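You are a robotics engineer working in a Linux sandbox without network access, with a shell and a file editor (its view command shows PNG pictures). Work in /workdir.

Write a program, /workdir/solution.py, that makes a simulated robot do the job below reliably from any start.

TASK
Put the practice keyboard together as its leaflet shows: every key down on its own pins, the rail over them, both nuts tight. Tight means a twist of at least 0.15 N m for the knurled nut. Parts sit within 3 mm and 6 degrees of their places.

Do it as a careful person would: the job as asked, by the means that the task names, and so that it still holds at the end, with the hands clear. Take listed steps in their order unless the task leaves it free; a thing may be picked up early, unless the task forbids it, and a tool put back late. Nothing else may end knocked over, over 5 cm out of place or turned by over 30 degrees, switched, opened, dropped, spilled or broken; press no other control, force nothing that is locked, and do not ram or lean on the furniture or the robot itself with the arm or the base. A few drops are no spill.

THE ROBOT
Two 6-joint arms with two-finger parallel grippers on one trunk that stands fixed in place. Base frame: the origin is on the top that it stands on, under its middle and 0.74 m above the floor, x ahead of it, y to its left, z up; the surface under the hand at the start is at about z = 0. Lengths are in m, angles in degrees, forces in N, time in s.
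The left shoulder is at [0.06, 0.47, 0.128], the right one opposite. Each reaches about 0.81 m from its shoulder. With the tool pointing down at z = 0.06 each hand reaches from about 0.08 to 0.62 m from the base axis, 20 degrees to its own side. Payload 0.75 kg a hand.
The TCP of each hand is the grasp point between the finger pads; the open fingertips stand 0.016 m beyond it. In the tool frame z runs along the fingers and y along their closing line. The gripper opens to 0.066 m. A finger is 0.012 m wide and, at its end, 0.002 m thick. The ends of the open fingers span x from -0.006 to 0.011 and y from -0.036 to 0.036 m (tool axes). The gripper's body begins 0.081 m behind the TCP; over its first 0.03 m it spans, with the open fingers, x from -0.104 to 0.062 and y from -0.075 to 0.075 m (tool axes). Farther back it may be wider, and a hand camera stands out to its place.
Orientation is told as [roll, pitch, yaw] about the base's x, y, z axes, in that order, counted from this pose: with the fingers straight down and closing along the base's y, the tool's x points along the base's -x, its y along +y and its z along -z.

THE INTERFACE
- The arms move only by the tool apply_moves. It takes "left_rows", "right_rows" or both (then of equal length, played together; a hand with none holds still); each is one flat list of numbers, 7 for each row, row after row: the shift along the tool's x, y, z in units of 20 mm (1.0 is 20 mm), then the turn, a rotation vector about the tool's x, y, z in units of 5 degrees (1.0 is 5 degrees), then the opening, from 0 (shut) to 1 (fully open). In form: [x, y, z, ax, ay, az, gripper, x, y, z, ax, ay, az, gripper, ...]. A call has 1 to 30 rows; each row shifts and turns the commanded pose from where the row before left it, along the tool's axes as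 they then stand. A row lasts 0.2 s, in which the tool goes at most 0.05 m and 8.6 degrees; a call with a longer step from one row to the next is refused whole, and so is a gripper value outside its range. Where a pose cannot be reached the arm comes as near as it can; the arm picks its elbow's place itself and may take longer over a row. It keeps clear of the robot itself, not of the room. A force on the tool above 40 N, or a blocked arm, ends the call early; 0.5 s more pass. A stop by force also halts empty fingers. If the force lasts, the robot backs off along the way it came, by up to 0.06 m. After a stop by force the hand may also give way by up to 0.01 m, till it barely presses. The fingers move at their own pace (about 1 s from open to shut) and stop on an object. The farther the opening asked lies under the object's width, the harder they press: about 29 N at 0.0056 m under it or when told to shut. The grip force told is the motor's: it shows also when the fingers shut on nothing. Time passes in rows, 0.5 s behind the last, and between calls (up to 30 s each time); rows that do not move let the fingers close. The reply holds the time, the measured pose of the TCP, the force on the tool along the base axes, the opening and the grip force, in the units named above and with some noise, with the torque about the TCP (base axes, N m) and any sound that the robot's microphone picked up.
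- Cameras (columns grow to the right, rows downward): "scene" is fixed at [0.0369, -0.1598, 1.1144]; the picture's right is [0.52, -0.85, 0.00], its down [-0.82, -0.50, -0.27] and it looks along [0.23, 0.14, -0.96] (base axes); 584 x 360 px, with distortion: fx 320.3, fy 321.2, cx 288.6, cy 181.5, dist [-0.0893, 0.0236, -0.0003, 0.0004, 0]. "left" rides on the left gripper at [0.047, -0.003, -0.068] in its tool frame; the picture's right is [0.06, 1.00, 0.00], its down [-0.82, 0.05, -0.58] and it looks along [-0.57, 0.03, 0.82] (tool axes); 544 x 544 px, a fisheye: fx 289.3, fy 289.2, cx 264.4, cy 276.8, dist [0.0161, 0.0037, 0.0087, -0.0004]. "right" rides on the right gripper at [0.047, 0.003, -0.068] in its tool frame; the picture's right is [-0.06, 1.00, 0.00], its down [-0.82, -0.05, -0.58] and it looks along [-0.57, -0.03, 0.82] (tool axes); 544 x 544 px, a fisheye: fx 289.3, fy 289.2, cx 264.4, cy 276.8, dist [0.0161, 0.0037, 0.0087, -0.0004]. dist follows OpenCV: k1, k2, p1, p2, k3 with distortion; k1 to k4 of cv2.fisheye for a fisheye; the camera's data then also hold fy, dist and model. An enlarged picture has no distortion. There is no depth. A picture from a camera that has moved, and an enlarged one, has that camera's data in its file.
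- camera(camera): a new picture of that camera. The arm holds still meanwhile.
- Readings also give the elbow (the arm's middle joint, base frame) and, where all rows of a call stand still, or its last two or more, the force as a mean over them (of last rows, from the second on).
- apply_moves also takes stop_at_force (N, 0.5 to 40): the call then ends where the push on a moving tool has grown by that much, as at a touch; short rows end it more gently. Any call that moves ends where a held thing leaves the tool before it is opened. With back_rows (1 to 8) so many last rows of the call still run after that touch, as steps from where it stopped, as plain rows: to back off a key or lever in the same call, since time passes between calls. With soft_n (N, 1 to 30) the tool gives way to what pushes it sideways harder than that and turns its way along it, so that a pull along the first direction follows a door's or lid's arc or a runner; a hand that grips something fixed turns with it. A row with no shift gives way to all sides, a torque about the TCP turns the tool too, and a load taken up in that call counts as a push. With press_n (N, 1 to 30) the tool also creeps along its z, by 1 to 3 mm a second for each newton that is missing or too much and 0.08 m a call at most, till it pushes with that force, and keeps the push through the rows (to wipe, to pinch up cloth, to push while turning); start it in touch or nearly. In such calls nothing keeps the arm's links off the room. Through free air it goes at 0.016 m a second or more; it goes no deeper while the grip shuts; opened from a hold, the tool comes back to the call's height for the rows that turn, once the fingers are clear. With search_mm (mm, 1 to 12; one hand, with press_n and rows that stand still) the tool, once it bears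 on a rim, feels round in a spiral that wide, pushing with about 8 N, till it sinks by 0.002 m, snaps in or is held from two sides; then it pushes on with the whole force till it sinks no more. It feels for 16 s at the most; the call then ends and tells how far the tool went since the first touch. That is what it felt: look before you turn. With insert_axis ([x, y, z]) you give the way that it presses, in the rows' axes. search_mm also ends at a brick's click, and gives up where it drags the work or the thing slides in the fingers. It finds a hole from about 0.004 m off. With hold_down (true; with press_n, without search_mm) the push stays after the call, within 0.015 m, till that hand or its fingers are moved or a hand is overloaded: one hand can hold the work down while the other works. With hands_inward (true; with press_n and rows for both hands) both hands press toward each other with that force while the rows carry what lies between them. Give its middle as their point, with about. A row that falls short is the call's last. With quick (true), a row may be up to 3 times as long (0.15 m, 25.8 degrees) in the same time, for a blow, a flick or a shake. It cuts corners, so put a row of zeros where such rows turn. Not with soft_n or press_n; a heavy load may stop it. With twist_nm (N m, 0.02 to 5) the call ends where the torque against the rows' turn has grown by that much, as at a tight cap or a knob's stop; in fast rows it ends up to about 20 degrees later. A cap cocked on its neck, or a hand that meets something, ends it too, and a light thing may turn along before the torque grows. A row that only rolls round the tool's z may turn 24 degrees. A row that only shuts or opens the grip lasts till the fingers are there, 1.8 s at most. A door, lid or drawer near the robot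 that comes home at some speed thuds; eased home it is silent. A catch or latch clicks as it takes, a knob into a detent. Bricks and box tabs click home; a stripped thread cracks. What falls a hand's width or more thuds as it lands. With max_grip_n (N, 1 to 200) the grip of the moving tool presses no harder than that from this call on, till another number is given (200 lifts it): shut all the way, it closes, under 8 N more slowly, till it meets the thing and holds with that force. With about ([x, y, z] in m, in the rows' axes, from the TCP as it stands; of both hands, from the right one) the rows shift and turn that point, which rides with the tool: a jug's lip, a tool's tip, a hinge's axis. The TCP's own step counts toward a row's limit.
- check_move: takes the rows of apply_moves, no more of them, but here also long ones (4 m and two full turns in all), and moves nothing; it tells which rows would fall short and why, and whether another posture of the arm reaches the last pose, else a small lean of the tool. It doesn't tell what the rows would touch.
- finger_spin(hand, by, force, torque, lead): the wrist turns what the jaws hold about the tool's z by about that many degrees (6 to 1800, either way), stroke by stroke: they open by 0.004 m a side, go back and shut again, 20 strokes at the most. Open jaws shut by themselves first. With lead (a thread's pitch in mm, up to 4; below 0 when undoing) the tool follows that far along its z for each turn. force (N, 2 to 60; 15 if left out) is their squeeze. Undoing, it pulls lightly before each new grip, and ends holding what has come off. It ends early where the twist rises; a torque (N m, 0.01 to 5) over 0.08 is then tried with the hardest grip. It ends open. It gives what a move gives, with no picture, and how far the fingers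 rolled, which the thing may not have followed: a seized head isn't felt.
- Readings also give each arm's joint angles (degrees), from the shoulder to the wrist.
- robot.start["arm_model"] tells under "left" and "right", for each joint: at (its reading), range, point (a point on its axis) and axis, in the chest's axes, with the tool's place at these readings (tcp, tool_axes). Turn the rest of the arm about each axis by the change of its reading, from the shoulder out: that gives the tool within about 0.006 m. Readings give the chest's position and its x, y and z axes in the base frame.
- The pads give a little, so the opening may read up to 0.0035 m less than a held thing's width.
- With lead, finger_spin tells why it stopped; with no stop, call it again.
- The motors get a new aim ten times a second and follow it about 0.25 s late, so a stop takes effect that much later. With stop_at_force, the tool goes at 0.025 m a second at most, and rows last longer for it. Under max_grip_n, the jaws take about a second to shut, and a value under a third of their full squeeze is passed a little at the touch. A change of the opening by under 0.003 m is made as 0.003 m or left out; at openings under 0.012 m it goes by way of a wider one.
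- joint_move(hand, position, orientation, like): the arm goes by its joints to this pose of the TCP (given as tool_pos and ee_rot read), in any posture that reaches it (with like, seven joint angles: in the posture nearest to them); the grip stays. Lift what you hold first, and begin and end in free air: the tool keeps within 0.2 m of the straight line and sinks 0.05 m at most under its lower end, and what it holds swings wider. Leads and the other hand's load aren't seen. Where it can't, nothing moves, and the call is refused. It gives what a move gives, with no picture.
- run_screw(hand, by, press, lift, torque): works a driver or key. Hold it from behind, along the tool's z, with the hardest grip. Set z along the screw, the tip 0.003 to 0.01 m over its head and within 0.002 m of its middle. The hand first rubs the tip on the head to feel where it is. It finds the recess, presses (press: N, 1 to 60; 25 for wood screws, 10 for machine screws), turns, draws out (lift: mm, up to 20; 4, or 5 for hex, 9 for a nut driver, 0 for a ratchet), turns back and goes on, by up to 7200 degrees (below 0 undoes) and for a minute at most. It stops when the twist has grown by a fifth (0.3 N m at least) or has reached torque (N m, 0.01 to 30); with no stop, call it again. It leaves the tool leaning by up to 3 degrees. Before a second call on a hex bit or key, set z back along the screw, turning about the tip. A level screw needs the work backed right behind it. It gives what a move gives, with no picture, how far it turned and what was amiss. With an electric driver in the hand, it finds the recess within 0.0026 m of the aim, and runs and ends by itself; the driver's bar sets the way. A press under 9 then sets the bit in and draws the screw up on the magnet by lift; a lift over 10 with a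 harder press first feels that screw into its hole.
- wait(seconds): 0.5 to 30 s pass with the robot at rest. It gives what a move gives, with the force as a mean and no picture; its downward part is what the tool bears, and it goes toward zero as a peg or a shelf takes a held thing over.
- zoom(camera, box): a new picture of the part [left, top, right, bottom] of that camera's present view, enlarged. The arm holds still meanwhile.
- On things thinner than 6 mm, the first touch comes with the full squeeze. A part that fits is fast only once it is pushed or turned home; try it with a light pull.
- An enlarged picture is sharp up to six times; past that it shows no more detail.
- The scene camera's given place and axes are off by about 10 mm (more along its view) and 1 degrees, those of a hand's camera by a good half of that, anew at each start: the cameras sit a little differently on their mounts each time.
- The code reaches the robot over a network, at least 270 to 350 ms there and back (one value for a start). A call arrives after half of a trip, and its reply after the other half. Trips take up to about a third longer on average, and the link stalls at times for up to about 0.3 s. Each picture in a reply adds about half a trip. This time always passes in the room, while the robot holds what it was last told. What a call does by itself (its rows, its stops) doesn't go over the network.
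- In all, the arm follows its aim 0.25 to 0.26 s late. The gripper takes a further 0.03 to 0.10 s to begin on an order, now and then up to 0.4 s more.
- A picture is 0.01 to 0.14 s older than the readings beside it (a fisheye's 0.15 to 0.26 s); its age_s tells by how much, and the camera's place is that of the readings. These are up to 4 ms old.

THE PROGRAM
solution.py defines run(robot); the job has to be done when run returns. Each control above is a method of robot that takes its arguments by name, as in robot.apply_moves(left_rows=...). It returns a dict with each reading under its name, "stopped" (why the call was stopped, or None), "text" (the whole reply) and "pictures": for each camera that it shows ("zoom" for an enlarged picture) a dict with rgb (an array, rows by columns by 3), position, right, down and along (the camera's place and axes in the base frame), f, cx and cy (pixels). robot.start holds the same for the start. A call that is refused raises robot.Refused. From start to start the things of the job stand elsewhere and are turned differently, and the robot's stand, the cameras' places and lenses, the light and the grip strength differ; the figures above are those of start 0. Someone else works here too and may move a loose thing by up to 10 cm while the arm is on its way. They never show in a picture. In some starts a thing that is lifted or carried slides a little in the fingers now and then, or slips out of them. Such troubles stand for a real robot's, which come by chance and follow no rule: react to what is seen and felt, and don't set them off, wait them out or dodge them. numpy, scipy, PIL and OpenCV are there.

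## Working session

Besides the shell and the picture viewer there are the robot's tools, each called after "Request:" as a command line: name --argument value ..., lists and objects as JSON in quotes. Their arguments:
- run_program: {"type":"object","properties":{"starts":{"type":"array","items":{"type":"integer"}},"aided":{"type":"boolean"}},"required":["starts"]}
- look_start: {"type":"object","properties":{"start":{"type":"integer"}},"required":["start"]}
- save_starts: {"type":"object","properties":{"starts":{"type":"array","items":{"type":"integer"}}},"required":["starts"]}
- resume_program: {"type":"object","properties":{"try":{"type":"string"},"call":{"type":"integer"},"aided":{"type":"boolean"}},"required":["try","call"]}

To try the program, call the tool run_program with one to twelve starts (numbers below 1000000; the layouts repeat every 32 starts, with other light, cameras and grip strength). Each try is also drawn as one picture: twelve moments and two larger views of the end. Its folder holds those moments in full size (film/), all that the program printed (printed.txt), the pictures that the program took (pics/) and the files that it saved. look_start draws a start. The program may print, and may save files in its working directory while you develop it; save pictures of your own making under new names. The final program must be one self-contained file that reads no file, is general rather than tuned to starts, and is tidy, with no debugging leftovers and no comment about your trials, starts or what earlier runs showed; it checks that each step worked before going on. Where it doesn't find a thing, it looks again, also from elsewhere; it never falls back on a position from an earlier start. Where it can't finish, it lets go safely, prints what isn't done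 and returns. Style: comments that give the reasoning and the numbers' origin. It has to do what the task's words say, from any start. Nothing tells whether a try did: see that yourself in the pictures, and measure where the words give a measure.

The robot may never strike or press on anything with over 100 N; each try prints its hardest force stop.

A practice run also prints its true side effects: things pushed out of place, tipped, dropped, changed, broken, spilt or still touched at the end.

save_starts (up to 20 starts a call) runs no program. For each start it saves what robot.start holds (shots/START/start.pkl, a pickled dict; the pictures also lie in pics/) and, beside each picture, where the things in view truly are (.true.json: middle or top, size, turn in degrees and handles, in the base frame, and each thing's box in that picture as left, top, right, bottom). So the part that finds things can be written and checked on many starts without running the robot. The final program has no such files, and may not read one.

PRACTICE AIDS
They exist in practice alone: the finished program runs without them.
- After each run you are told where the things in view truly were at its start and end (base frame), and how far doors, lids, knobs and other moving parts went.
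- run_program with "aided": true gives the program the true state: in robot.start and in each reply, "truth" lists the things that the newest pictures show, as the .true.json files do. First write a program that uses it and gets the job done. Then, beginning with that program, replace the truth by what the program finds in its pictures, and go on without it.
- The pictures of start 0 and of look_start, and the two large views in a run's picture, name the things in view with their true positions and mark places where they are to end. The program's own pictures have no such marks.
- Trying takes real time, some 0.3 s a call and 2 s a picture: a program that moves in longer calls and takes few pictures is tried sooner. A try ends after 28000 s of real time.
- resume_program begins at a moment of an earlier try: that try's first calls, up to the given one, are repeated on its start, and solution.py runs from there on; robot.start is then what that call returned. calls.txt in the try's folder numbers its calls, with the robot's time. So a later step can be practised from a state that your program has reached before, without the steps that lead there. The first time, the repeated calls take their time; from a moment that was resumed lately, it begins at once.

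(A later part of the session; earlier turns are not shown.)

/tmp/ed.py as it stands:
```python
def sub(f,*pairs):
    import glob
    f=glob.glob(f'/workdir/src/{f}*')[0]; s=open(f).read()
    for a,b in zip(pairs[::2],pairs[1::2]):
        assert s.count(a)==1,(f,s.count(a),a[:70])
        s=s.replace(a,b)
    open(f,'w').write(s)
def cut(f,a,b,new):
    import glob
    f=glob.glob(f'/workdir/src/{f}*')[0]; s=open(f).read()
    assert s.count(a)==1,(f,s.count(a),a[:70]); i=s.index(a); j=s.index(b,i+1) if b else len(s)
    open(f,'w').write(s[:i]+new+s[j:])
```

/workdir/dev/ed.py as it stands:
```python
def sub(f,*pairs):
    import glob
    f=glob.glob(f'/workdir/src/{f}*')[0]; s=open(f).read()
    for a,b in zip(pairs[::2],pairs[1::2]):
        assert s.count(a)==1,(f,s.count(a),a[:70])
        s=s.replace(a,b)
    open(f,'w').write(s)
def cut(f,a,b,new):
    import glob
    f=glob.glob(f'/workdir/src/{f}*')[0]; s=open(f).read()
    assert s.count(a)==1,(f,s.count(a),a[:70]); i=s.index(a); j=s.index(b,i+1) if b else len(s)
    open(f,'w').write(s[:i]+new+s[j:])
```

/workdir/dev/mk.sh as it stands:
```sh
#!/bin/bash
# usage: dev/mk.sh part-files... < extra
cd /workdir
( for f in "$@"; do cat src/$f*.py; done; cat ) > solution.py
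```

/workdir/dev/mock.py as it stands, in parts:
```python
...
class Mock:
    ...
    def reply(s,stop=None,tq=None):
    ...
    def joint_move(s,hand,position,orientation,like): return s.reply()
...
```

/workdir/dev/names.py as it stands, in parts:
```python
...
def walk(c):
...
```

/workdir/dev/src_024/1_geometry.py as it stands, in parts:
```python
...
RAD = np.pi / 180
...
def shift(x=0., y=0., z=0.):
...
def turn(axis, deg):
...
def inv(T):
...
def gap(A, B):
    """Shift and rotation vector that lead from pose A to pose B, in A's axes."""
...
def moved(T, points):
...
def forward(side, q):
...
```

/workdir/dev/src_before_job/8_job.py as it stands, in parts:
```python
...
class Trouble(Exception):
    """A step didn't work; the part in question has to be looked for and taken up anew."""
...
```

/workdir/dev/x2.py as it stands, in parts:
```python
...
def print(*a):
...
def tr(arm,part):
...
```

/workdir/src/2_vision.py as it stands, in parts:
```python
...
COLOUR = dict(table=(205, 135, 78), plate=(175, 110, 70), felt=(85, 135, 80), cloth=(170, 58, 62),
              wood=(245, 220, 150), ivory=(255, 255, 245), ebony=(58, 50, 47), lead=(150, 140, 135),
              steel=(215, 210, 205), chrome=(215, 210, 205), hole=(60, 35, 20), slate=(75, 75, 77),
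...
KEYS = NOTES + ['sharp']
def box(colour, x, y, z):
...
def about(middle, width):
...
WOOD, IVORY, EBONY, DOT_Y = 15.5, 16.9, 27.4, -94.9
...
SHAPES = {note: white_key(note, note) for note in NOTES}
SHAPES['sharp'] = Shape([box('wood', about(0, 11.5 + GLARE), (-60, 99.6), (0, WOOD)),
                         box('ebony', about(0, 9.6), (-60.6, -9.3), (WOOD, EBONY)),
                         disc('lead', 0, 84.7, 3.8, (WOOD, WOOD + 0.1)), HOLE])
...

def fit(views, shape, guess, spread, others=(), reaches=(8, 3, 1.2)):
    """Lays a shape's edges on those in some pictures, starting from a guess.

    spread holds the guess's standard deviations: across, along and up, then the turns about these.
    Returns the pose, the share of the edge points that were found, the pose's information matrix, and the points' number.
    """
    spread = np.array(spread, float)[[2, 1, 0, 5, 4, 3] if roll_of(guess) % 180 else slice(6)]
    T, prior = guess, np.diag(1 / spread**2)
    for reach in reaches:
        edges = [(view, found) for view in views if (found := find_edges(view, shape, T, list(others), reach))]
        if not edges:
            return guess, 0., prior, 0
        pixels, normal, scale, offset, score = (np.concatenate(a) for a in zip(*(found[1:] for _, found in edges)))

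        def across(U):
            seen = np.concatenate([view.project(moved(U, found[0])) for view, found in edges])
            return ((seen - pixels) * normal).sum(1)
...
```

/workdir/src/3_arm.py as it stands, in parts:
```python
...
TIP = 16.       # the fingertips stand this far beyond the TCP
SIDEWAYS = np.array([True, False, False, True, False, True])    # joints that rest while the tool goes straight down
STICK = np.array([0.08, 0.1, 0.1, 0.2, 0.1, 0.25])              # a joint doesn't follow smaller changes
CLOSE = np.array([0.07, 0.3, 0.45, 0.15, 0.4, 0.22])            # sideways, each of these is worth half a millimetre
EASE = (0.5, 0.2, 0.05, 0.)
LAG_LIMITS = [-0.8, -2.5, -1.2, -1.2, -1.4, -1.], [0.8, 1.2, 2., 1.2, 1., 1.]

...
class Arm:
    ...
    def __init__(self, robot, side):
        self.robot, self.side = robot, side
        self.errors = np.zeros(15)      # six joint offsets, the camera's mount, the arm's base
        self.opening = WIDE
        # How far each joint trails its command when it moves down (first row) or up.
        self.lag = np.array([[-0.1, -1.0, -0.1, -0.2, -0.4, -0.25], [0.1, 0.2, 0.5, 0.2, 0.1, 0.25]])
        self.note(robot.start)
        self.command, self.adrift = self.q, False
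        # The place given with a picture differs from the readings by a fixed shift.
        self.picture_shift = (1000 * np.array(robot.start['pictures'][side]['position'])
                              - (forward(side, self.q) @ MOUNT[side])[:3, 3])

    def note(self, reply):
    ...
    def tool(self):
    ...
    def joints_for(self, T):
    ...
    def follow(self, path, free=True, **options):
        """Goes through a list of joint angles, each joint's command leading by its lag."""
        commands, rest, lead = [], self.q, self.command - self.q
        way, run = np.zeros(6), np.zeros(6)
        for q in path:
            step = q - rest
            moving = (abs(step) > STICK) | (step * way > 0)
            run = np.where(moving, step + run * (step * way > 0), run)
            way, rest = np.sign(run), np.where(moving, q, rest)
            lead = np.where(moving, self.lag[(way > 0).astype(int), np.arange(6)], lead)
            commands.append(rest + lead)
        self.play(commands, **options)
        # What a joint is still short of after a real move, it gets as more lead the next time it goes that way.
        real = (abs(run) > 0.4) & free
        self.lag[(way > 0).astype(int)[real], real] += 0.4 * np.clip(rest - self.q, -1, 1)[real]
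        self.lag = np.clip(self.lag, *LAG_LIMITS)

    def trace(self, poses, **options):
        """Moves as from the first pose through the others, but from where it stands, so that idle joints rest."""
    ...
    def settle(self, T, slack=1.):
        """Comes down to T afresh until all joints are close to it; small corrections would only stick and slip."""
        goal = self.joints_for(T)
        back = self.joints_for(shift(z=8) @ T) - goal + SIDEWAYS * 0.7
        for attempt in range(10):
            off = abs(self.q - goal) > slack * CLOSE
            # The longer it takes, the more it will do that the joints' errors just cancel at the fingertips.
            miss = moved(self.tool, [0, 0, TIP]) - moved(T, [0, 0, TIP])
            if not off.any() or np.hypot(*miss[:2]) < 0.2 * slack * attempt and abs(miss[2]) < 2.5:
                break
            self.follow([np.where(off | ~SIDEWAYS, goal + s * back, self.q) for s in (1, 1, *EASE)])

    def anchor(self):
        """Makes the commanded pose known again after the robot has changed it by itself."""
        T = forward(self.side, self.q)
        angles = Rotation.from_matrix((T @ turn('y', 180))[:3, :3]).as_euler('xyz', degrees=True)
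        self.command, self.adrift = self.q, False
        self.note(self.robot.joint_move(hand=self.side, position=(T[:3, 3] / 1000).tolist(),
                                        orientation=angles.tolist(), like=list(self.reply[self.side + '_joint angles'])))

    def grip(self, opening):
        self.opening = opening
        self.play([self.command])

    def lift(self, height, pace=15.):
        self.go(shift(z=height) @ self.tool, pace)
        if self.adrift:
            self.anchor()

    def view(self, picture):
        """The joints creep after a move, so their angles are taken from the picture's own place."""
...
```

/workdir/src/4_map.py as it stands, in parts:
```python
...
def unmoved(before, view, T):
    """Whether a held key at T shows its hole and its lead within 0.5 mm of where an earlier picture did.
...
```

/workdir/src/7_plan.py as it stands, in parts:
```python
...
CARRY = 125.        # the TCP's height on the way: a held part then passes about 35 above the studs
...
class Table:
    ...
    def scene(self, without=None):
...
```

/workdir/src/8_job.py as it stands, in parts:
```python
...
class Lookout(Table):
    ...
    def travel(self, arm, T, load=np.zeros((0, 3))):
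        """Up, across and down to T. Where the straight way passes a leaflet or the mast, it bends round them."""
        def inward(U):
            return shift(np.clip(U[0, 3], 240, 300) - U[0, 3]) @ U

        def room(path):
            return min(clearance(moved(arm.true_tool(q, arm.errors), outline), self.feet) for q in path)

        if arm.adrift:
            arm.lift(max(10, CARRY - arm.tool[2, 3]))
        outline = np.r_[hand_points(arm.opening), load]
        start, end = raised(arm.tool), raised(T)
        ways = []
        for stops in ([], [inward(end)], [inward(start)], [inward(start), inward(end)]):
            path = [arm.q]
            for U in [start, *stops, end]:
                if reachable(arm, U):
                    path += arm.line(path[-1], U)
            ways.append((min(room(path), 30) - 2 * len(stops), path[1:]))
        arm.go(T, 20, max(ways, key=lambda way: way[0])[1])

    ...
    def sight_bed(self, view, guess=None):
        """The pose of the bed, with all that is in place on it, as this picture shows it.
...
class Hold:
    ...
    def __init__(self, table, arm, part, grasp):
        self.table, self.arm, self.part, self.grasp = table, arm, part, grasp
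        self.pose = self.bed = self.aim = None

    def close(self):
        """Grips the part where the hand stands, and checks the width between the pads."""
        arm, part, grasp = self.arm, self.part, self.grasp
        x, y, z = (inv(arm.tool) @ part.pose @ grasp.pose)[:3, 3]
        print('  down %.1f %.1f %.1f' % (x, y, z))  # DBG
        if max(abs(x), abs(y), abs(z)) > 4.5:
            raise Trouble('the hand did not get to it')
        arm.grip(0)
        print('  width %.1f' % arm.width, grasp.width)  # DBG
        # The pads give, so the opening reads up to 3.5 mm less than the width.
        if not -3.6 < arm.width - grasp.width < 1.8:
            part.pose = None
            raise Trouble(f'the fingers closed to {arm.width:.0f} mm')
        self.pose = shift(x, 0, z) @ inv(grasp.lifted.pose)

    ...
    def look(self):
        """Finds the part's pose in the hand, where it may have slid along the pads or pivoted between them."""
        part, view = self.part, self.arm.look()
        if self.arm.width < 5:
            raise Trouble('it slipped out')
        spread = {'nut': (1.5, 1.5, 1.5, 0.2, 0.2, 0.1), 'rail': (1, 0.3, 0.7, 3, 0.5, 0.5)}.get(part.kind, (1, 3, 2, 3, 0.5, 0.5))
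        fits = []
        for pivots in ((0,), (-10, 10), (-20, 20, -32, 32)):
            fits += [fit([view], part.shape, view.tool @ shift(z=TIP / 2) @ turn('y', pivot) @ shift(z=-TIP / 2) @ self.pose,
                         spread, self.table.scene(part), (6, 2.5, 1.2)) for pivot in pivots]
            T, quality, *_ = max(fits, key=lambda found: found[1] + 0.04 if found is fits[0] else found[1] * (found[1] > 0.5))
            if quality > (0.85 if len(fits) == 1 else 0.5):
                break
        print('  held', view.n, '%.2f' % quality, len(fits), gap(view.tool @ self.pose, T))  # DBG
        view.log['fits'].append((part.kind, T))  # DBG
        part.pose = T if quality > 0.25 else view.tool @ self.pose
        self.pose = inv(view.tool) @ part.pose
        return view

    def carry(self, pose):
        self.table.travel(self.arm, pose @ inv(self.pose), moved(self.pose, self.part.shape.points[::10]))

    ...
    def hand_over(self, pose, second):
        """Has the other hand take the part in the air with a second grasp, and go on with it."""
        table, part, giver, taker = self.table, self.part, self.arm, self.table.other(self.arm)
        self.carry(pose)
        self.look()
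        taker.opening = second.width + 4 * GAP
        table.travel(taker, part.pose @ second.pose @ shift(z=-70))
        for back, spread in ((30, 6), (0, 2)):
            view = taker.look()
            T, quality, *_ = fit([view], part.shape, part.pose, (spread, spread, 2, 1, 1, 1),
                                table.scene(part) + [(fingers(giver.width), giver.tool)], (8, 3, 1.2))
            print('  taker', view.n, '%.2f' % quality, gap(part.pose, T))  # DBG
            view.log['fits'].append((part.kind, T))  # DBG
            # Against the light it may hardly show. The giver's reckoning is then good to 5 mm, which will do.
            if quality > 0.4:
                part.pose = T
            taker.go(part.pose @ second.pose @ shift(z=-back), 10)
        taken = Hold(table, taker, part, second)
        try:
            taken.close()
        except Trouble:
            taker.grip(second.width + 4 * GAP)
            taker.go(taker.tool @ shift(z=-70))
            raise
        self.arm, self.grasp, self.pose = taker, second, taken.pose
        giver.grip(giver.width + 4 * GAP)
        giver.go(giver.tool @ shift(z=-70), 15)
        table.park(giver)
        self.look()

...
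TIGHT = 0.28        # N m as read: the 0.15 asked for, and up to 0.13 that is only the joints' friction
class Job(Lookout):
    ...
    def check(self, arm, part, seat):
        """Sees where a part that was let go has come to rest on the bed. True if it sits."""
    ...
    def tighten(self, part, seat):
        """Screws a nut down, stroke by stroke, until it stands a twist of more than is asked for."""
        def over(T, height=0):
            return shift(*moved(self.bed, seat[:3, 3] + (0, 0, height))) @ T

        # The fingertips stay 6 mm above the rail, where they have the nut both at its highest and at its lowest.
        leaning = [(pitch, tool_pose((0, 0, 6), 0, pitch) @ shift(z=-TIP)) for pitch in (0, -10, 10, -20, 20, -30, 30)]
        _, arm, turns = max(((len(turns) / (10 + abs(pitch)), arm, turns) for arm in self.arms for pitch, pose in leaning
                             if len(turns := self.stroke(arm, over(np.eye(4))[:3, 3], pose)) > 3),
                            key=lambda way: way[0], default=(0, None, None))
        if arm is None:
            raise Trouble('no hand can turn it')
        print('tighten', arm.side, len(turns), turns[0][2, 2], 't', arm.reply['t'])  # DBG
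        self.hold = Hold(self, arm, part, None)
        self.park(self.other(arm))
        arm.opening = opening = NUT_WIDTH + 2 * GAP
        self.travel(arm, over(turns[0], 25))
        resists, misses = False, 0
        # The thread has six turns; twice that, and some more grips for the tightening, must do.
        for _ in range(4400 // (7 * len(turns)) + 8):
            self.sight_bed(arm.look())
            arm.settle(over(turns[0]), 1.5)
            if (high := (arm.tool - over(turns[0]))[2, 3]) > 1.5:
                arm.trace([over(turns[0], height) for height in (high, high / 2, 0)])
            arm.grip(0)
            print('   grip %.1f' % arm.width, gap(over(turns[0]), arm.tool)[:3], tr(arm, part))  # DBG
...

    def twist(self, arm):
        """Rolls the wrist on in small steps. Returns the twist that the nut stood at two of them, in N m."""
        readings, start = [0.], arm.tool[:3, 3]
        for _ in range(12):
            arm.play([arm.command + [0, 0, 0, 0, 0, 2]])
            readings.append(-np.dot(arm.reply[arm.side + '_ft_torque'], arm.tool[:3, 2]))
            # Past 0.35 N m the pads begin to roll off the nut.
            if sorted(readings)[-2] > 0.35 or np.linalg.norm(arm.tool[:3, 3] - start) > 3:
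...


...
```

```bash
cd /workdir; cp -r src dev/src_027; ls -d runs/* 2>/dev/null | tail -3; ls; for f in $(ls -d */ | head -0); do :; done; cat dev/n13.py
```

```text
runs/027_start130
runs/027_start146
runs/027_start157
dev
pics
runs
shots
solution.py
src
start0
import sys; sys.path.insert(0,'dev')
from lib import *
load(1,2,3,4,5,6,7)
np.set_printoptions(precision=2,suppress=True,linewidth=200)
D=[]
for ri,run in enumerate(sorted(glob.glob('runs/'+sys.argv[1]))):
    try: C=pickle.load(open(run+'/calls.pkl','rb'))
    except Exception: continue
    for s in SIGN:
        L=[c for c in C if c[0]==s]; k=int(len(sys.argv)>2)
        for a,c in zip(L,L[1:]):
            k+=abs(a[3][-1]-c[3][0]).max()>1e-3
            cmd=c[3].astype(float); q=c[4]; T=forward(s,q)
            if k%2==0 and k>0 or len(sys.argv)>2:
              if len(cmd)>6 and T[2,3]>95 and abs(cmd[-1]-q).max()<6 and len(cmd)!=47:
                run_=cmd[-1]-cmd[-5]; mono=(np.diff(cmd[-5:],axis=0)*np.sign(run_)>=0).all(0)
                D.append((ri*2+(s=='left'),s,q,cmd[-1]-q,np.where(mono&(abs(run_)>0.15)&(abs(q-a[4])>1),np.sign(run_),0)))
print(len(D))
def feats(s,q):
    # height derivatives of elbow, wrist, tool, camera per degree
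    def pts(q):
        A=shift(*SHOULDER[s])@turn('z',q[0])@turn('y',q[1])@shift(ELBOW_AHEAD,0,UPPER_ARM); T=forward(s,q)
        return np.array([A[2,3],moved(T,[0,0,-HAND])[2],T[2,3],moved(T,[50,0,0])[2]-T[2,3]])
    return np.array([pts(q+e)-pts(q) for e in np.eye(6)])
F=np.array([feats(d[1],d[2]) for d in D]); Y=np.array([d[3] for d in D]); W=np.array([d[4] for d in D]); R=np.array([d[0] for d in D]); Q=np.array([d[2] for d in D])
for j in range(6):
    ok=W[:,j]!=0
    for name,X in (('const',np.c_[np.ones(len(D)),W[:,j]]),('tool',np.c_[np.ones(len(D)),W[:,j],F[:,j,2]]),('wr+tool',np.c_[np.ones(len(D)),W[:,j],F[:,j,1:3]]),('all',np.c_[np.ones(len(D)),W[:,j],F[:,j]]),('all+fr',np.c_[np.ones(len(D)),W[:,j],F[:,j],W[:,j]*abs(F[:,j,2])])):
        X=X.round(6); w=np.ones(ok.sum())
        for _ in range(5):
            b=np.linalg.lstsq(X[ok]*w[:,None],Y[ok,j]*w,rcond=1e-6)[0]; r=Y[ok,j]-X[ok]@b; w=1/np.sqrt(1+(r/0.4)**2)
        print(j,name,ok.sum(),b,'mad sd %.2f'%(1.48*np.median(abs(r))),'95%% %.2f'%np.percentile(abs(r),95))
    if j in(1,2,4): print('   by elbow',[(lo,np.median(r[(Q[ok,2]>=lo)&(Q[ok,2]<hi)]).round(2).item()) for lo,hi in((20,40),(40,50),(50,70),(70,100),(100,150))])
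```

```bash
cd /workdir; for f in runs/02[3-7]*/log.txt; do grep -A2 -E "^   twist" $f | grep SEATED | cut -c1-120 | sed "s|^|${f:5:13} |"; done | awk '{print}' | head -70
```

```text
(no output)
```

```bash
cd /workdir; ls runs/027_start146 | head -20; for f in runs/02[2-7]*/log.txt; do awk -v f=${f:5:13} '/^   twist/{t=1} /SEATED/{if(t){print f, substr($0,1,140)}; t=0}' $f; done | head -70
```

```text
calls.pkl
calls.txt
film
film.png
log.pkl
log.txt
log2.pkl
pics
printed.txt
solution.py
states.pkl
023_start107/   SEATED 184 0.71 [-1.08 -0.47  1.4  -0.4   0.46 -0.04] ([0.459, -0.556, 0.012], 90, -92.0)
023_start98/l   SEATED 182 0.79 [ 0.8   0.02  1.56 -0.4   0.26 -0.02] ([0.326, -0.081, 0.068], 0, 70.0)
024_start139/   SEATED 171 0.56 [-0.42 -0.22  1.74  0.37  0.37 -0.03] ([0.194, -0.198, 0.068], 0, -14.0)
024_start139/   SEATED 190 0.68 [-0.43 -0.42  1.9  -0.64 -0.31  0.03] ([0.194, -0.198, 0.068], 0, -14.0)
027_start130/   SEATED 207 0.76 [-2.37  0.55  1.53 -0.24 -0.2   0.21] ([0.358, -0.092, 0.068], 0, 43.0)
027_start130/   SEATED 222 0.60 [ 0.16 -0.06  1.61 -0.34 -0.04  0.04] ([0.358, -0.093, 0.068], 0, 43.0)
027_start146/   SEATED 171 0.69 [ 0.55  0.64  2.44 -0.36 -0.02  0.4 ] ([0.318, -0.005, 0.072], 0, -123.0)
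027_start146/   SEATED 214 0.64 [-0.46  0.23  1.03 -0.15 -0.14  0.17] ([0.319, -0.222, 0.068], 0, -127.0)
027_start157/   SEATED 178 0.50 [-1.65  0.75  1.12 -0.16 -0.06  0.16] ([0.215, -0.149, 0.068], 0, 154.0)
027_start157/   SEATED 193 0.81 [-0.46  0.25  1.59 -0.66  0.06 -0.93] ([0.215, -0.153, 0.068], 0, 156.0)
```

```bash
cd /workdir; cat > /tmp/e1.py <<'EOF'
import sys; sys.path.insert(0,'dev')
from ed import *
sub(3,
"""CLOSE = np.array([0.07, 0.3, 0.45, 0.15, 0.4, 0.22])            # sideways, each of these is worth half a millimetre
""","""CLOSE = np.array([0.07, 0.3, 0.45, 0.15, 0.4, 0.22])            # sideways, each of these is worth half a millimetre
LOOSEN = np.array([0.7, 1., 0.8, 0.7, 0.7, 0.7])                # a move this long surely frees a joint that sticks
""",
"""LAG_LIMITS = [-0.8, -2.5, -1.2, -1.2, -1.4, -1.], [0.8, 1.2, 2., 1.2, 1., 1.]""",
"""LAG_LIMITS = [-1., -3.5, -2.5, -1.2, -2., -1.2], [1., 1.2, 2., 1.2, 2., 1.2]""",
"""        self.lag = np.array([[-0.1, -1.0, -0.1, -0.2, -0.4, -0.25], [0.1, 0.2, 0.5, 0.2, 0.1, 0.25]])""",
"""        self.lag = np.array([[-0.1, -1.6, -0.85, -0.2, -0.2, -0.25], [0.1, -0.25, 0., 0.2, 0.2, 0.25]])""",
"""        real = (abs(run) > 0.4) & free""","""        real = (abs(run) > 0.8 * LOOSEN) & free""",
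"""        back = self.joints_for(shift(z=8) @ T) - goal + SIDEWAYS * 0.7
""","""        back = self.joints_for(shift(z=8) @ T) - goal
        # On a stretched arm the shoulder hardly has to move for that. It is then lifted all the same.
        back[1] = min(back[1], -LOOSEN[1])
        back = np.where(SIDEWAYS | (back > 0), 1, -1) * np.maximum(abs(back), LOOSEN)
""",
"""            if not off.any() or np.hypot(*miss[:2]) < 0.2 * slack * attempt and abs(miss[2]) < 2.5:""",
"""            if abs(miss[2]) < 2.5 and (not off.any() or np.hypot(*miss[:2]) < 0.2 * slack * attempt):""")
cut(3,"    def anchor(self):","    def grip(self",'''    def anchor(self):
        """Rows only shift the commanded pose, which the robot also changes by itself. A joint move sets it anew."""
        T = forward(self.side, self.command)
        angles = Rotation.from_matrix((T @ turn('y', 180))[:3, :3]).as_euler('xyz', degrees=True)
        before = self.q  # DBG
        try:  # DBG
            self.note(self.robot.joint_move(hand=self.side, position=(T[:3, 3] / 1000).tolist(), orientation=angles.tolist(), like=list(self.reply[self.side + '_joint angles'])))  # DBG
            self.adrift = False  # DBG
            if abs(self.q - before).max() > 0.3: print('   anchor', self.side, self.q - before)  # DBG
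        except self.robot.Refused as e: print('ANCHOR refused', e)  # DBG
        return  # DBG
        with suppress(self.robot.Refused):
            self.note(self.robot.joint_move(hand=self.side, position=(T[:3, 3] / 1000).tolist(), orientation=angles.tolist(),
                                            like=list(self.reply[self.side + '_joint angles'])))
            self.adrift = False

''')
sub(8,
"""            arm.lift(max(10, CARRY - arm.tool[2, 3]))
        outline =""","""            arm.lift(max(10, CARRY - arm.tool[2, 3]))
        arm.anchor()
        outline =""",
"""        if max(abs(x), abs(y), abs(z)) > 4.5:""","""        if max(abs(x), abs(z)) > 4.5 or abs(y) > 6:""")
sub(2,
"def fit(views, shape, guess, spread, others=(), reaches=(8, 3, 1.2)):",
"def fit(views, shape, guess, spread, others=(), reaches=(8, 3, 1.2), centre=(0, 0, 0)):",
"""    spread holds the guess's standard deviations: across, along and up, then the turns about these.
""","""    spread holds the guess's standard deviations at the shape's point centre: across, along, up, and the turns about these.
""",
"""    T, prior = guess, np.diag(1 / spread**2)
""","""    lever = np.eye(6)
    lever[:3, 3:] = np.cross(np.eye(3), centre).T * RAD
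    T, prior = guess, lever.T @ np.diag(1 / spread**2) @ lever
""",
"lead=(150, 140, 135)","lead=(150, 138, 115)",
"(-60, 99.6), (0, WOOD)),\n                         box('ebony', about(0, 9.6), (-60.6, -9.3)","(-61, 99.6), (0, WOOD)),\n                         box('ebony', about(0, 10), (-60.6, -9.3)")
sub(8,
"""        self.pose = self.bed = self.aim = None
""","""        self.pose = self.bed = self.aim = None
        self.clear_view = None      # the picture that pose comes from, if it showed a key well
""")
cut(8,"""        spread = {'nut': (1.5, 1.5, 1.5, 0.2, 0.2, 0.1)""","""    def carry(self""","""        part.pose = view.tool @ self.pose
        if self.clear_view and unmoved(self.clear_view, view, part.pose):
            print('  held', view.n, 'unmoved')  # DBG
            view.log['fits'].append((part.kind, part.pose))  # DBG
            return view
        spread = {'nut': (1.5, 1.5, 1.5, 0.2, 0.2, 0.1),
                  'rail': (1, 0.3, 0.7, 3, 0.5, 0.5)}.get(part.kind, (1, 1, 0.8, 3, 0.5, 0.5))
        pads, fits = shift(z=TIP / 2), []
        for pivots in ((0,), (-10, 10), (-20, 20, -32, 32)):
            fits += [fit([view], part.shape, view.tool @ pads @ turn('y', pivot) @ inv(pads) @ self.pose, spread,
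                         self.table.scene(part), (6, 2.5, 1.2), (inv(self.pose) @ pads)[:3, 3]) for pivot in pivots]
            T, quality, *_ = max(fits, key=lambda found: found[1] + 0.04 if found is fits[0] else found[1] * (found[1] > 0.5))
            if quality > (0.85 if len(fits) == 1 else 0.5):
                break
        print('  held', view.n, '%.2f' % quality, len(fits), gap(part.pose, T))  # DBG
        view.log['fits'].append((part.kind, T))  # DBG
        if quality > 0.25:
            part.pose, self.pose = T, inv(view.tool) @ T
        self.clear_view = view if part.kind in KEYS and self.grasp.fine and quality > 0.7 else None
        return view

""")
sub(8,"""        self.arm, self.grasp, self.pose = taker, second, taken.pose
""","""        self.arm, self.grasp, self.pose, self.clear_view = taker, second, taken.pose, None
""")
cut(8,"""        resists, misses = False, 0""","""    def twist(self""","""        resists, proofs, misses = False, 0, 0
        # The thread has six turns; twice that, and some more grips for the tightening, must do.
        for _ in range(4400 // (7 * len(turns)) + 10):
            self.sight_bed(arm.look())
            arm.settle(over(turns[0]), 1.5)
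            if (high := (arm.tool - over(turns[0]))[2, 3]) > 1.5:
                arm.trace([over(turns[0], height) for height in (high, high / 2, 0)])
            arm.grip(0)
            print('   grip %.1f' % arm.width, gap(over(turns[0]), arm.tool)[:3], tr(arm, part))  # DBG
            try:
                if arm.width < 20:
                    misses += 1
                elif resists:
                    twist = self.twist(arm)
                    # Fingertips that have sunk onto the rail would resist as well, so then it proves nothing.
                    proofs = (proofs + 1) * (twist > TIGHT and (arm.tool - over(turns[0]))[2, 3] > -3)
                    resists = twist > 0.12
                else:
                    arm.trace([over(T) for T in turns], twist_nm=0.12)
            except Trouble:
                resists = True
            print('   stroke', arm.reply['t'], 'q6 %.0f' % arm.q[5], arm.reply['stopped'], arm.reply[arm.side + '_ft_torque'], gap(over(np.eye(4)), shift(*moved(arm.tool, [0, 0, TIP])))[:3], tr(arm, part), proofs)  # DBG
            arm.grip(opening)
            arm.lift(50 if proofs == 2 else 20)
            if proofs == 2:
                self.check(arm, part, seat)
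                self.hold = None
                return
            if misses == 3:
                break
            now = np.argmin([np.linalg.norm(gap(over(T), arm.tool)[3:]) for T in turns])
            arm.follow([arm.joints_for(over(T, 20)) for T in turns[now::-3] + turns[:1]])
            arm.anchor()
        raise Trouble('it does not come tight')

""")
sub(8,'''"""Screws a nut down, stroke by stroke, until it stands a twist of more than is asked for."""''','''"""Screws a nut down, stroke by stroke, until twice running it stands a twist of more than is asked for."""''')
EOF
python3 /tmp/e1.py; grep -n "def tighten" -A22 src/8_job.py | head -40; sed -n 1,40p dev/mock.py
```

```text
629:    def tighten(self, part, seat):
630-        """Screws a nut down, stroke by stroke, until twice running it stands a twist of more than is asked for."""
631-        def over(T, height=0):
632-            return shift(*moved(self.bed, seat[:3, 3] + (0, 0, height))) @ T
633-
634-        # The fingertips stay 6 mm above the rail, where they have the nut both at its highest and at its lowest.
635-        leaning = [(pitch, tool_pose((0, 0, 6), 0, pitch) @ shift(z=-TIP)) for pitch in (0, -10, 10, -20, 20, -30, 30)]
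636-        _, arm, turns = max(((len(turns) / (10 + abs(pitch)), arm, turns) for arm in self.arms for pitch, pose in leaning
637-                             if len(turns := self.stroke(arm, over(np.eye(4))[:3, 3], pose)) > 3),
638-                            key=lambda way: way[0], default=(0, None, None))
639-        if arm is None:
640-            raise Trouble('no hand can turn it')
641-        print('tighten', arm.side, len(turns), turns[0][2, 2], 't', arm.reply['t'])  # DBG
642-        self.hold = Hold(self, arm, part, None)
643-        self.park(self.other(arm))
644-        arm.opening = opening = NUT_WIDTH + 2 * GAP
645-        self.travel(arm, over(turns[0], 25))
646-        resists, proofs, misses = False, 0, 0
647-        # The thread has six turns; twice that, and some more grips for the tightening, must do.
648-        for _ in range(4400 // (7 * len(turns)) + 10):
649-            self.sight_bed(arm.look())
650-            arm.settle(over(turns[0]), 1.5)
651-            if (high := (arm.tool - over(turns[0]))[2, 3]) > 1.5:
# kinematic stand-in for the robot, only to catch code errors: python3 dev/mock.py LAYOUT [carry:roll ...] [from=N]
import sys,os; sys.path.insert(0,'/workdir/dev')
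from lib import *
from lay import layout
exec(compile(open('/workdir/solution.py').read(),'solution.py','exec'))
N=int(sys.argv[1]); DROP=dict(tuple(map(int,a.split(':'))) for a in sys.argv[2:] if ':' in a); FROM=max([int(a[5:]) for a in sys.argv if a.startswith('from=')]+[0])
os.makedirs(f'/tmp/mock{N}',exist_ok=True); os.chdir(f'/tmp/mock{N}'); open('log.txt','w')
class Mock:
    class Refused(Exception): pass
    def __init__(s):
        s.start=Fake(N).start; s.t=0; s.T={}; s.w={}; s.held={}; s.carries=0; s.turned={}; s.cache={}
        for side in SIGN:
            a=Arm(s,side); s.T[side]=forward(side,a.q); s.w[side]=66; s.cache[side]=a.picture_shift
        import lib
        L=[list(lib.true_pose(globals(),k)) for k in layout(N)]; s.things=[l for l in L if l[0]]
        s.bed=[T for k,T in s.things if k=='bed'][0]
        if sum(k=='nut' for k,_ in s.things)<2: s.things.append(['nut',flat(560,-450,0)])
        for kind,seats in STEPS[:FROM]:
            th=[t for t in s.things if t[0]==kind and t[1][2,3]<5][0]; th[1]=s.bed@seats[0]
        s.card=(Shape([box('ivory',(0,400),(-210,210),(0,0.5))],step=500),flat(max(515,s.bed[0,3]+170),s.bed[1,3],0))
    def reply(s,stop=None,tq=None):
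        r=dict(t=round(s.t,1),stopped=stop,text='')
        for side in SIGN:
            T=s.T[side]; r[side+'_tool_pos']=list(T[:3,3]/1000); r[side+'_ee_rot']=list(Rotation.from_matrix((T@turn('y',180))[:3,:3]).as_euler('xyz',degrees=True))
            r[side+'_opening']=s.w[side]/1000; r[side+'_force']=[0,0,0]; r[side+'_ft_torque']=[0,0,tq or 0]; r[side+'_joint angles']=[0]*7
        return r
    def joint_move(s,hand,position,orientation,like): return s.reply()
    def on_stud(s,th): return th[0]=='nut' and min(np.hypot(*(moved(s.bed,[x,STUD_Y,0])-th[1][:3,3])[:2]) for x in (-108,108))<4 and th[1][2,3]<67.5
    def apply_moves(s,twist_nm=None,**kw):
        (key,rows),=kw.items(); side=key[:-5]; rows=np.reshape(rows,(-1,7)); assert len(rows)<=30; s.t+=0.9; tq=0
        for r in rows:
            assert np.linalg.norm(r[:3])<=2.5 and (np.linalg.norm(r[3:6])*5<=8.6 or abs(r[:5]).max()<1e-6 and abs(r[5])*5<=24) and 0<=r[6]<=1,r
            s.t+=0.2; s.T[side]=T=s.T[side]@nudge(np.r_[r[:3]*20,r[3:6]*5]); want=66*r[6]
            if side in s.held and want>s.w[side]:
                th,_=s.held.pop(side)
                if not any(h[0] is th for h in s.held.values()): s.land(th)
            if side in s.held:
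                th,rel=s.held[side]
                if s.on_stud(th):
                    s.turned[id(th)]=s.turned.get(id(th),0)+r[5]*5
```

```bash
cd /workdir; cat > /tmp/e1.py <<'EOF'
import sys; sys.path.insert(0,'dev')
from ed import *
sub(8,"""            arm.lift(50 if proofs == 2 else 20)
            if proofs == 2:
                self.check""","""            if proofs == 2:
                arm.lift(50)
                self.check""",
"""            now = np.argmin([np.linalg.norm(gap(over(T), arm.tool)[3:]) for T in turns])
            arm.follow([arm.joints_for(over(T, 20)) for T in turns[now::-3] + turns[:1]])
""","""            if arm.adrift:
                arm.lift(25)
            now = np.argmin([np.linalg.norm(gap(over(T), arm.tool)[3:]) for T in turns])
            arm.trace([over(T) for T in turns[now::-3] + turns[:1]])
""")
EOF
python3 /tmp/e1.py; cat dev/x2.py | dev/mk.sh 1 2 3 4 5 6 7 8; python3 dev/names.py; time OMP_NUM_THREADS=1 timeout 560 python3 dev/mock.py 3 from=11 | tail; tail -30 /tmp/mock3/log.txt | cut -c1-160
```

```text
unused [] []
The keyboard is together and both nuts are tight. @ 65
cpu 118
t 761.3000000000189
  bed 56 ['0.92'] [-0.13  0.02  0.06  0.03  0.08 -0.04]
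   grip 23.5 [-0.01 -0.03 -0.  ] 
   stroke 613.1 q6 157 None [0, 0, 0] [-0.03  0.02  6.  ]  0
  bed 57 ['0.88'] [ 0.   -0.04  0.02 -0.03  0.02 -0.01]
   grip 23.5 [ 0.04 -0.01 -0.  ] 
   stroke 631.6 q6 157 None [0, 0, 0] [0.03 0.03 6.  ]  0
  bed 58 ['0.88'] [ 0.01  0.01  0.04 -0.03  0.02  0.  ]
   grip 23.5 [ 0.04 -0.02 -0.  ] 
   stroke 650.1 q6 157 None [0, 0, 0] [0.02 0.04 6.  ]  0
  bed 59 ['0.88'] [-0.    0.01  0.04 -0.02  0.02 -0.  ]
   grip 23.5 [ 0.03 -0.02 -0.  ] 
   stroke 668.6 q6 157 None [0, 0, 0] [0.02 0.04 6.  ]  0
  bed 60 ['0.88'] [ 0.01 -0.01  0.04 -0.02  0.01  0.01]
   grip 23.5 [ 0.03 -0.03 -0.  ] 
   stroke 687.1 q6 157 None [0, 0, 0] [0.01 0.04 6.  ]  0
  bed 61 ['0.88'] [-0.   -0.    0.02 -0.02  0.01  0.  ]
   grip 23.5 [ 0.02 -0.02 -0.  ] 
    TEXT  [ -0.  -0.  -0.   0.   0. -42.]
   stroke 704.4 q6 115 twist [0, 0, 0.33] [0.01 0.03 6.  ]  0
  bed 62 ['0.93'] [0.02 0.01 0.02 0.   0.03 0.01]
   grip 23.5 [-0.02 -0.04 -0.  ] 
   twist [0.   0.33 0.33 0.33 0.33 0.33 0.33 0.33 0.33 0.33 0.33 0.33 0.33]
   stroke 728.7 q6 -134 None [0, 0, 0.33] [-0.04  0.03  6.  ]  1
  bed 63 ['0.90'] [-0.07 -0.    0.11 -0.04  0.03 -0.02]
   grip 23.5 [ 0.01  0.02 -0.  ] 
   twist [0.   0.33 0.33 0.33 0.33 0.33 0.33 0.33 0.33 0.33 0.33 0.33 0.33]
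   stroke 748.7 q6 -134 None [0, 0, 0.33] [ 0.02 -0.02  6.  ]  2
  bed 64 ['0.87'] [-0.27 -0.06 -0.12 -0.06  0.12 -0.04]
  SEATED 64 0.94 [ 1.52  0.59  5.27 -0.17 -0.19  0.04] 
The keyboard is together and both nuts are tight.
real	1m59.293s
user	1m52.880s
sys	0m5.685s
```

Request:
run_program --starts '[130,146,133]' --aided true

```text
start 130: the program ran to its end; ended at 1827 s after 831 calls; force stops 0; side effects: none; picture: runs/028_start130/film.png
truly, at the start (base frame, m): key bed middle [0.317, -0.204, 0.038], turned -89.0 degrees; red dot key middle [0.314, -0.487, 0.009], turned -86.0 degrees; sharp key middle [0.339, -0.007, 0.014], turned -92.0 degrees; orange dot key middle [0.423, 0.245, 0.009], turned -112.0 degrees; sharp key middle [0.321, -0.415, 0.014], turned -84.0 degrees; yellow dot key middle [0.253, 0.089, 0.009], turned -86.0 degrees; green dot key middle [0.342, -0.645, 0.009], turned -91.0 degrees; sharp key middle [0.387, -0.697, 0.014], turned -83.0 degrees; teal dot key middle [0.317, -0.048, 0.009], turned -93.0 degrees; sharp key middle [0.461, 0.114, 0.014], turned -99.0 degrees; blue dot key middle [0.282, -0.372, 0.009], turned -90.0 degrees; sharp key middle [0.323, -0.533, 0.014], turned -93.0 degrees; purple dot key middle [0.256, -0.588, 0.009], turned -84.0 degrees; pink dot key middle [0.302, 0.034, 0.009], turned -91.0 degrees; key stop rail middle [0.571, 0.038, 0.006], turned 11.0 degrees; knurled nut middle [0.471, -0.554, 0.007], turned -155.0 degrees
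truly, at the end (base frame, m): key bed middle [0.316, -0.204, 0.038], turned -89.0 degrees; red dot key middle [0.317, -0.122, 0.033], turned -89.0 degrees; sharp key middle [0.344, -0.201, 0.038], turned -89.0 degrees; orange dot key middle [0.318, -0.145, 0.033], turned -89.0 degrees; sharp key middle [0.344, -0.131, 0.038], turned -89.0 degrees; yellow dot key middle [0.318, -0.169, 0.033], turned -89.0 degrees; green dot key middle [0.319, -0.193, 0.033], turned -89.0 degrees; sharp key middle [0.345, -0.227, 0.038], turned -88.0 degrees; teal dot key middle [0.319, -0.216, 0.033], turned -89.0 degrees; sharp key middle [0.345, -0.254, 0.038], turned -89.0 degrees; blue dot key middle [0.319, -0.24, 0.033], turned -89.0 degrees; sharp key middle [0.343, -0.159, 0.038], turned -88.0 degrees; purple dot key middle [0.321, -0.263, 0.033], turned -88.0 degrees; pink dot key middle [0.321, -0.287, 0.033], turned -89.0 degrees; key stop rail middle [0.348, -0.203, 0.055], turned -89.0 degrees; knurled nut middle [0.345, -0.096, 0.068], turned 46.0 degrees
sharp: it slipped out @ 128
The keyboard is together and both nuts are tight. @ 192
cpu 136

start 146: the program ran to its end; ended at 2394 s after 1279 calls; force stops 0; side effects: none; picture: runs/028_start146/film.png
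truly, at the start (base frame, m): key bed middle [0.286, -0.122, 0.038], turned -89.0 degrees; red dot key middle [0.311, -0.393, 0.009], turned -90.0 degrees; sharp key middle [0.272, 0.083, 0.014], turned -86.0 degrees; orange dot key middle [0.214, 0.336, 0.009], turned -73.0 degrees; sharp key middle [0.269, -0.337, 0.014], turned -96.0 degrees; yellow dot key middle [0.326, 0.222, 0.009], turned -97.0 degrees; green dot key middle [0.289, -0.535, 0.009], turned -89.0 degrees; sharp key middle [0.254, -0.587, 0.014], turned -77.0 degrees; teal dot key middle [0.299, 0.039, 0.009], turned -88.0 degrees; sharp key middle [0.603, 0.176, 0.014], turned 34.0 degrees; blue dot key middle [0.311, -0.288, 0.009], turned -90.0 degrees; sharp key middle [0.277, -0.465, 0.014], turned -62.0 degrees; purple dot key middle [0.522, -0.518, 0.009], turned 35.0 degrees; pink dot key middle [0.293, 0.148, 0.009], turned -79.0 degrees; key stop rail middle [0.477, 0.171, 0.006], turned -91.0 degrees; knurled nut middle [0.571, -0.387, 0.007], turned 102.0 degrees
truly, at the end (base frame, m): key bed middle [0.284, -0.125, 0.038], turned -90.0 degrees; red dot key middle [0.286, -0.042, 0.033], turned -89.0 degrees; sharp key middle [0.312, -0.148, 0.038], turned -90.0 degrees; orange dot key middle [0.286, -0.066, 0.033], turned -89.0 degrees; sharp key middle [0.312, -0.051, 0.038], turned -89.0 degrees; yellow dot key middle [0.287, -0.089, 0.033], turned -89.0 degrees; green dot key middle [0.287, -0.113, 0.033], turned -89.0 degrees; sharp key middle [0.311, -0.08, 0.038], turned -90.0 degrees; teal dot key middle [0.288, -0.136, 0.033], turned -89.0 degrees; sharp key middle [0.312, -0.175, 0.038], turned -89.0 degrees; blue dot key middle [0.287, -0.16, 0.033], turned -89.0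 degrees; sharp key middle [0.312, -0.121, 0.038], turned -89.0 degrees; purple dot key middle [0.287, -0.184, 0.033], turned -90.0 degrees; pink dot key middle [0.287, -0.207, 0.033], turned -90.0 degrees; key stop rail middle [0.315, -0.125, 0.055], turned 90.0 degrees; knurled nut middle [0.315, -0.232, 0.068], turned -128.0 degrees
nut: it does not come tight @ 184
The keyboard is together and both nuts are tight. @ 230
cpu 153

start 133: the program ran to its end; ended at 1947 s after 1017 calls; force stops 0; side effects: none; picture: runs/028_start133/film.png
truly, at the start (base frame, m): key bed middle [0.287, -0.08, 0.038], turned 5.0 degrees; red dot key middle [0.252, -0.349, 0.009], turned -92.0 degrees; sharp key middle [0.281, 0.156, 0.014], turned -75.0 degrees; orange dot key middle [0.269, 0.335, 0.009], turned -90.0 degrees; sharp key middle [0.211, -0.283, 0.014], turned -88.0 degrees; yellow dot key middle [0.314, 0.403, 0.009], turned 105.0 degrees; green dot key middle [0.273, -0.441, 0.009], turned -98.0 degrees; sharp key middle [0.285, -0.525, 0.014], turned -101.0 degrees; teal dot key middle [0.223, 0.095, 0.009], turned -94.0 degrees; sharp key middle [0.259, 0.288, 0.014], turned -91.0 degrees; blue dot key middle [0.292, -0.241, 0.009], turned -89.0 degrees; sharp key middle [0.29, -0.393, 0.014], turned -91.0 degrees; purple dot key middle [0.518, -0.428, 0.009], turned 163.0 degrees; pink dot key middle [0.274, 0.232, 0.009], turned -78.0 degrees; key stop rail middle [0.42, 0.224, 0.006], turned -92.0 degrees; knurled nut middle [0.421, -0.36, 0.007], turned -121.0 degrees
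truly, at the end (base frame, m): key bed middle [0.285, -0.078, 0.038], turned 5.0 degrees; red dot key middle [0.203, -0.082, 0.033], turned 5.0 degrees; sharp key middle [0.306, -0.046, 0.038], turned 6.0 degrees; orange dot key middle [0.226, -0.079, 0.033], turned 6.0 degrees; sharp key middle [0.21, -0.057, 0.038], turned 6.0 degrees; yellow dot key middle [0.25, -0.077, 0.033], turned 6.0 degrees; green dot key middle [0.273, -0.076, 0.033], turned 6.0 degrees; sharp key middle [0.279, -0.049, 0.038], turned 6.0 degrees; teal dot key middle [0.296, -0.073, 0.033], turned 6.0 degrees; sharp key middle [0.333, -0.045, 0.038], turned 5.0 degrees; blue dot key middle [0.32, -0.072, 0.033], turned 6.0 degrees; sharp key middle [0.238, -0.054, 0.038], turned 6.0 degrees; purple dot key middle [0.343, -0.069, 0.033], turned 5.0 degrees; pink dot key middle [0.366, -0.067, 0.033], turned 6.0 degrees; key stop rail middle [0.281, -0.046, 0.055], turned -175.0 degrees; knurled nut middle [0.175, -0.057, 0.068], turned 110.0 degrees
The keyboard is together and both nuts are tight. @ 188
cpu 112
```

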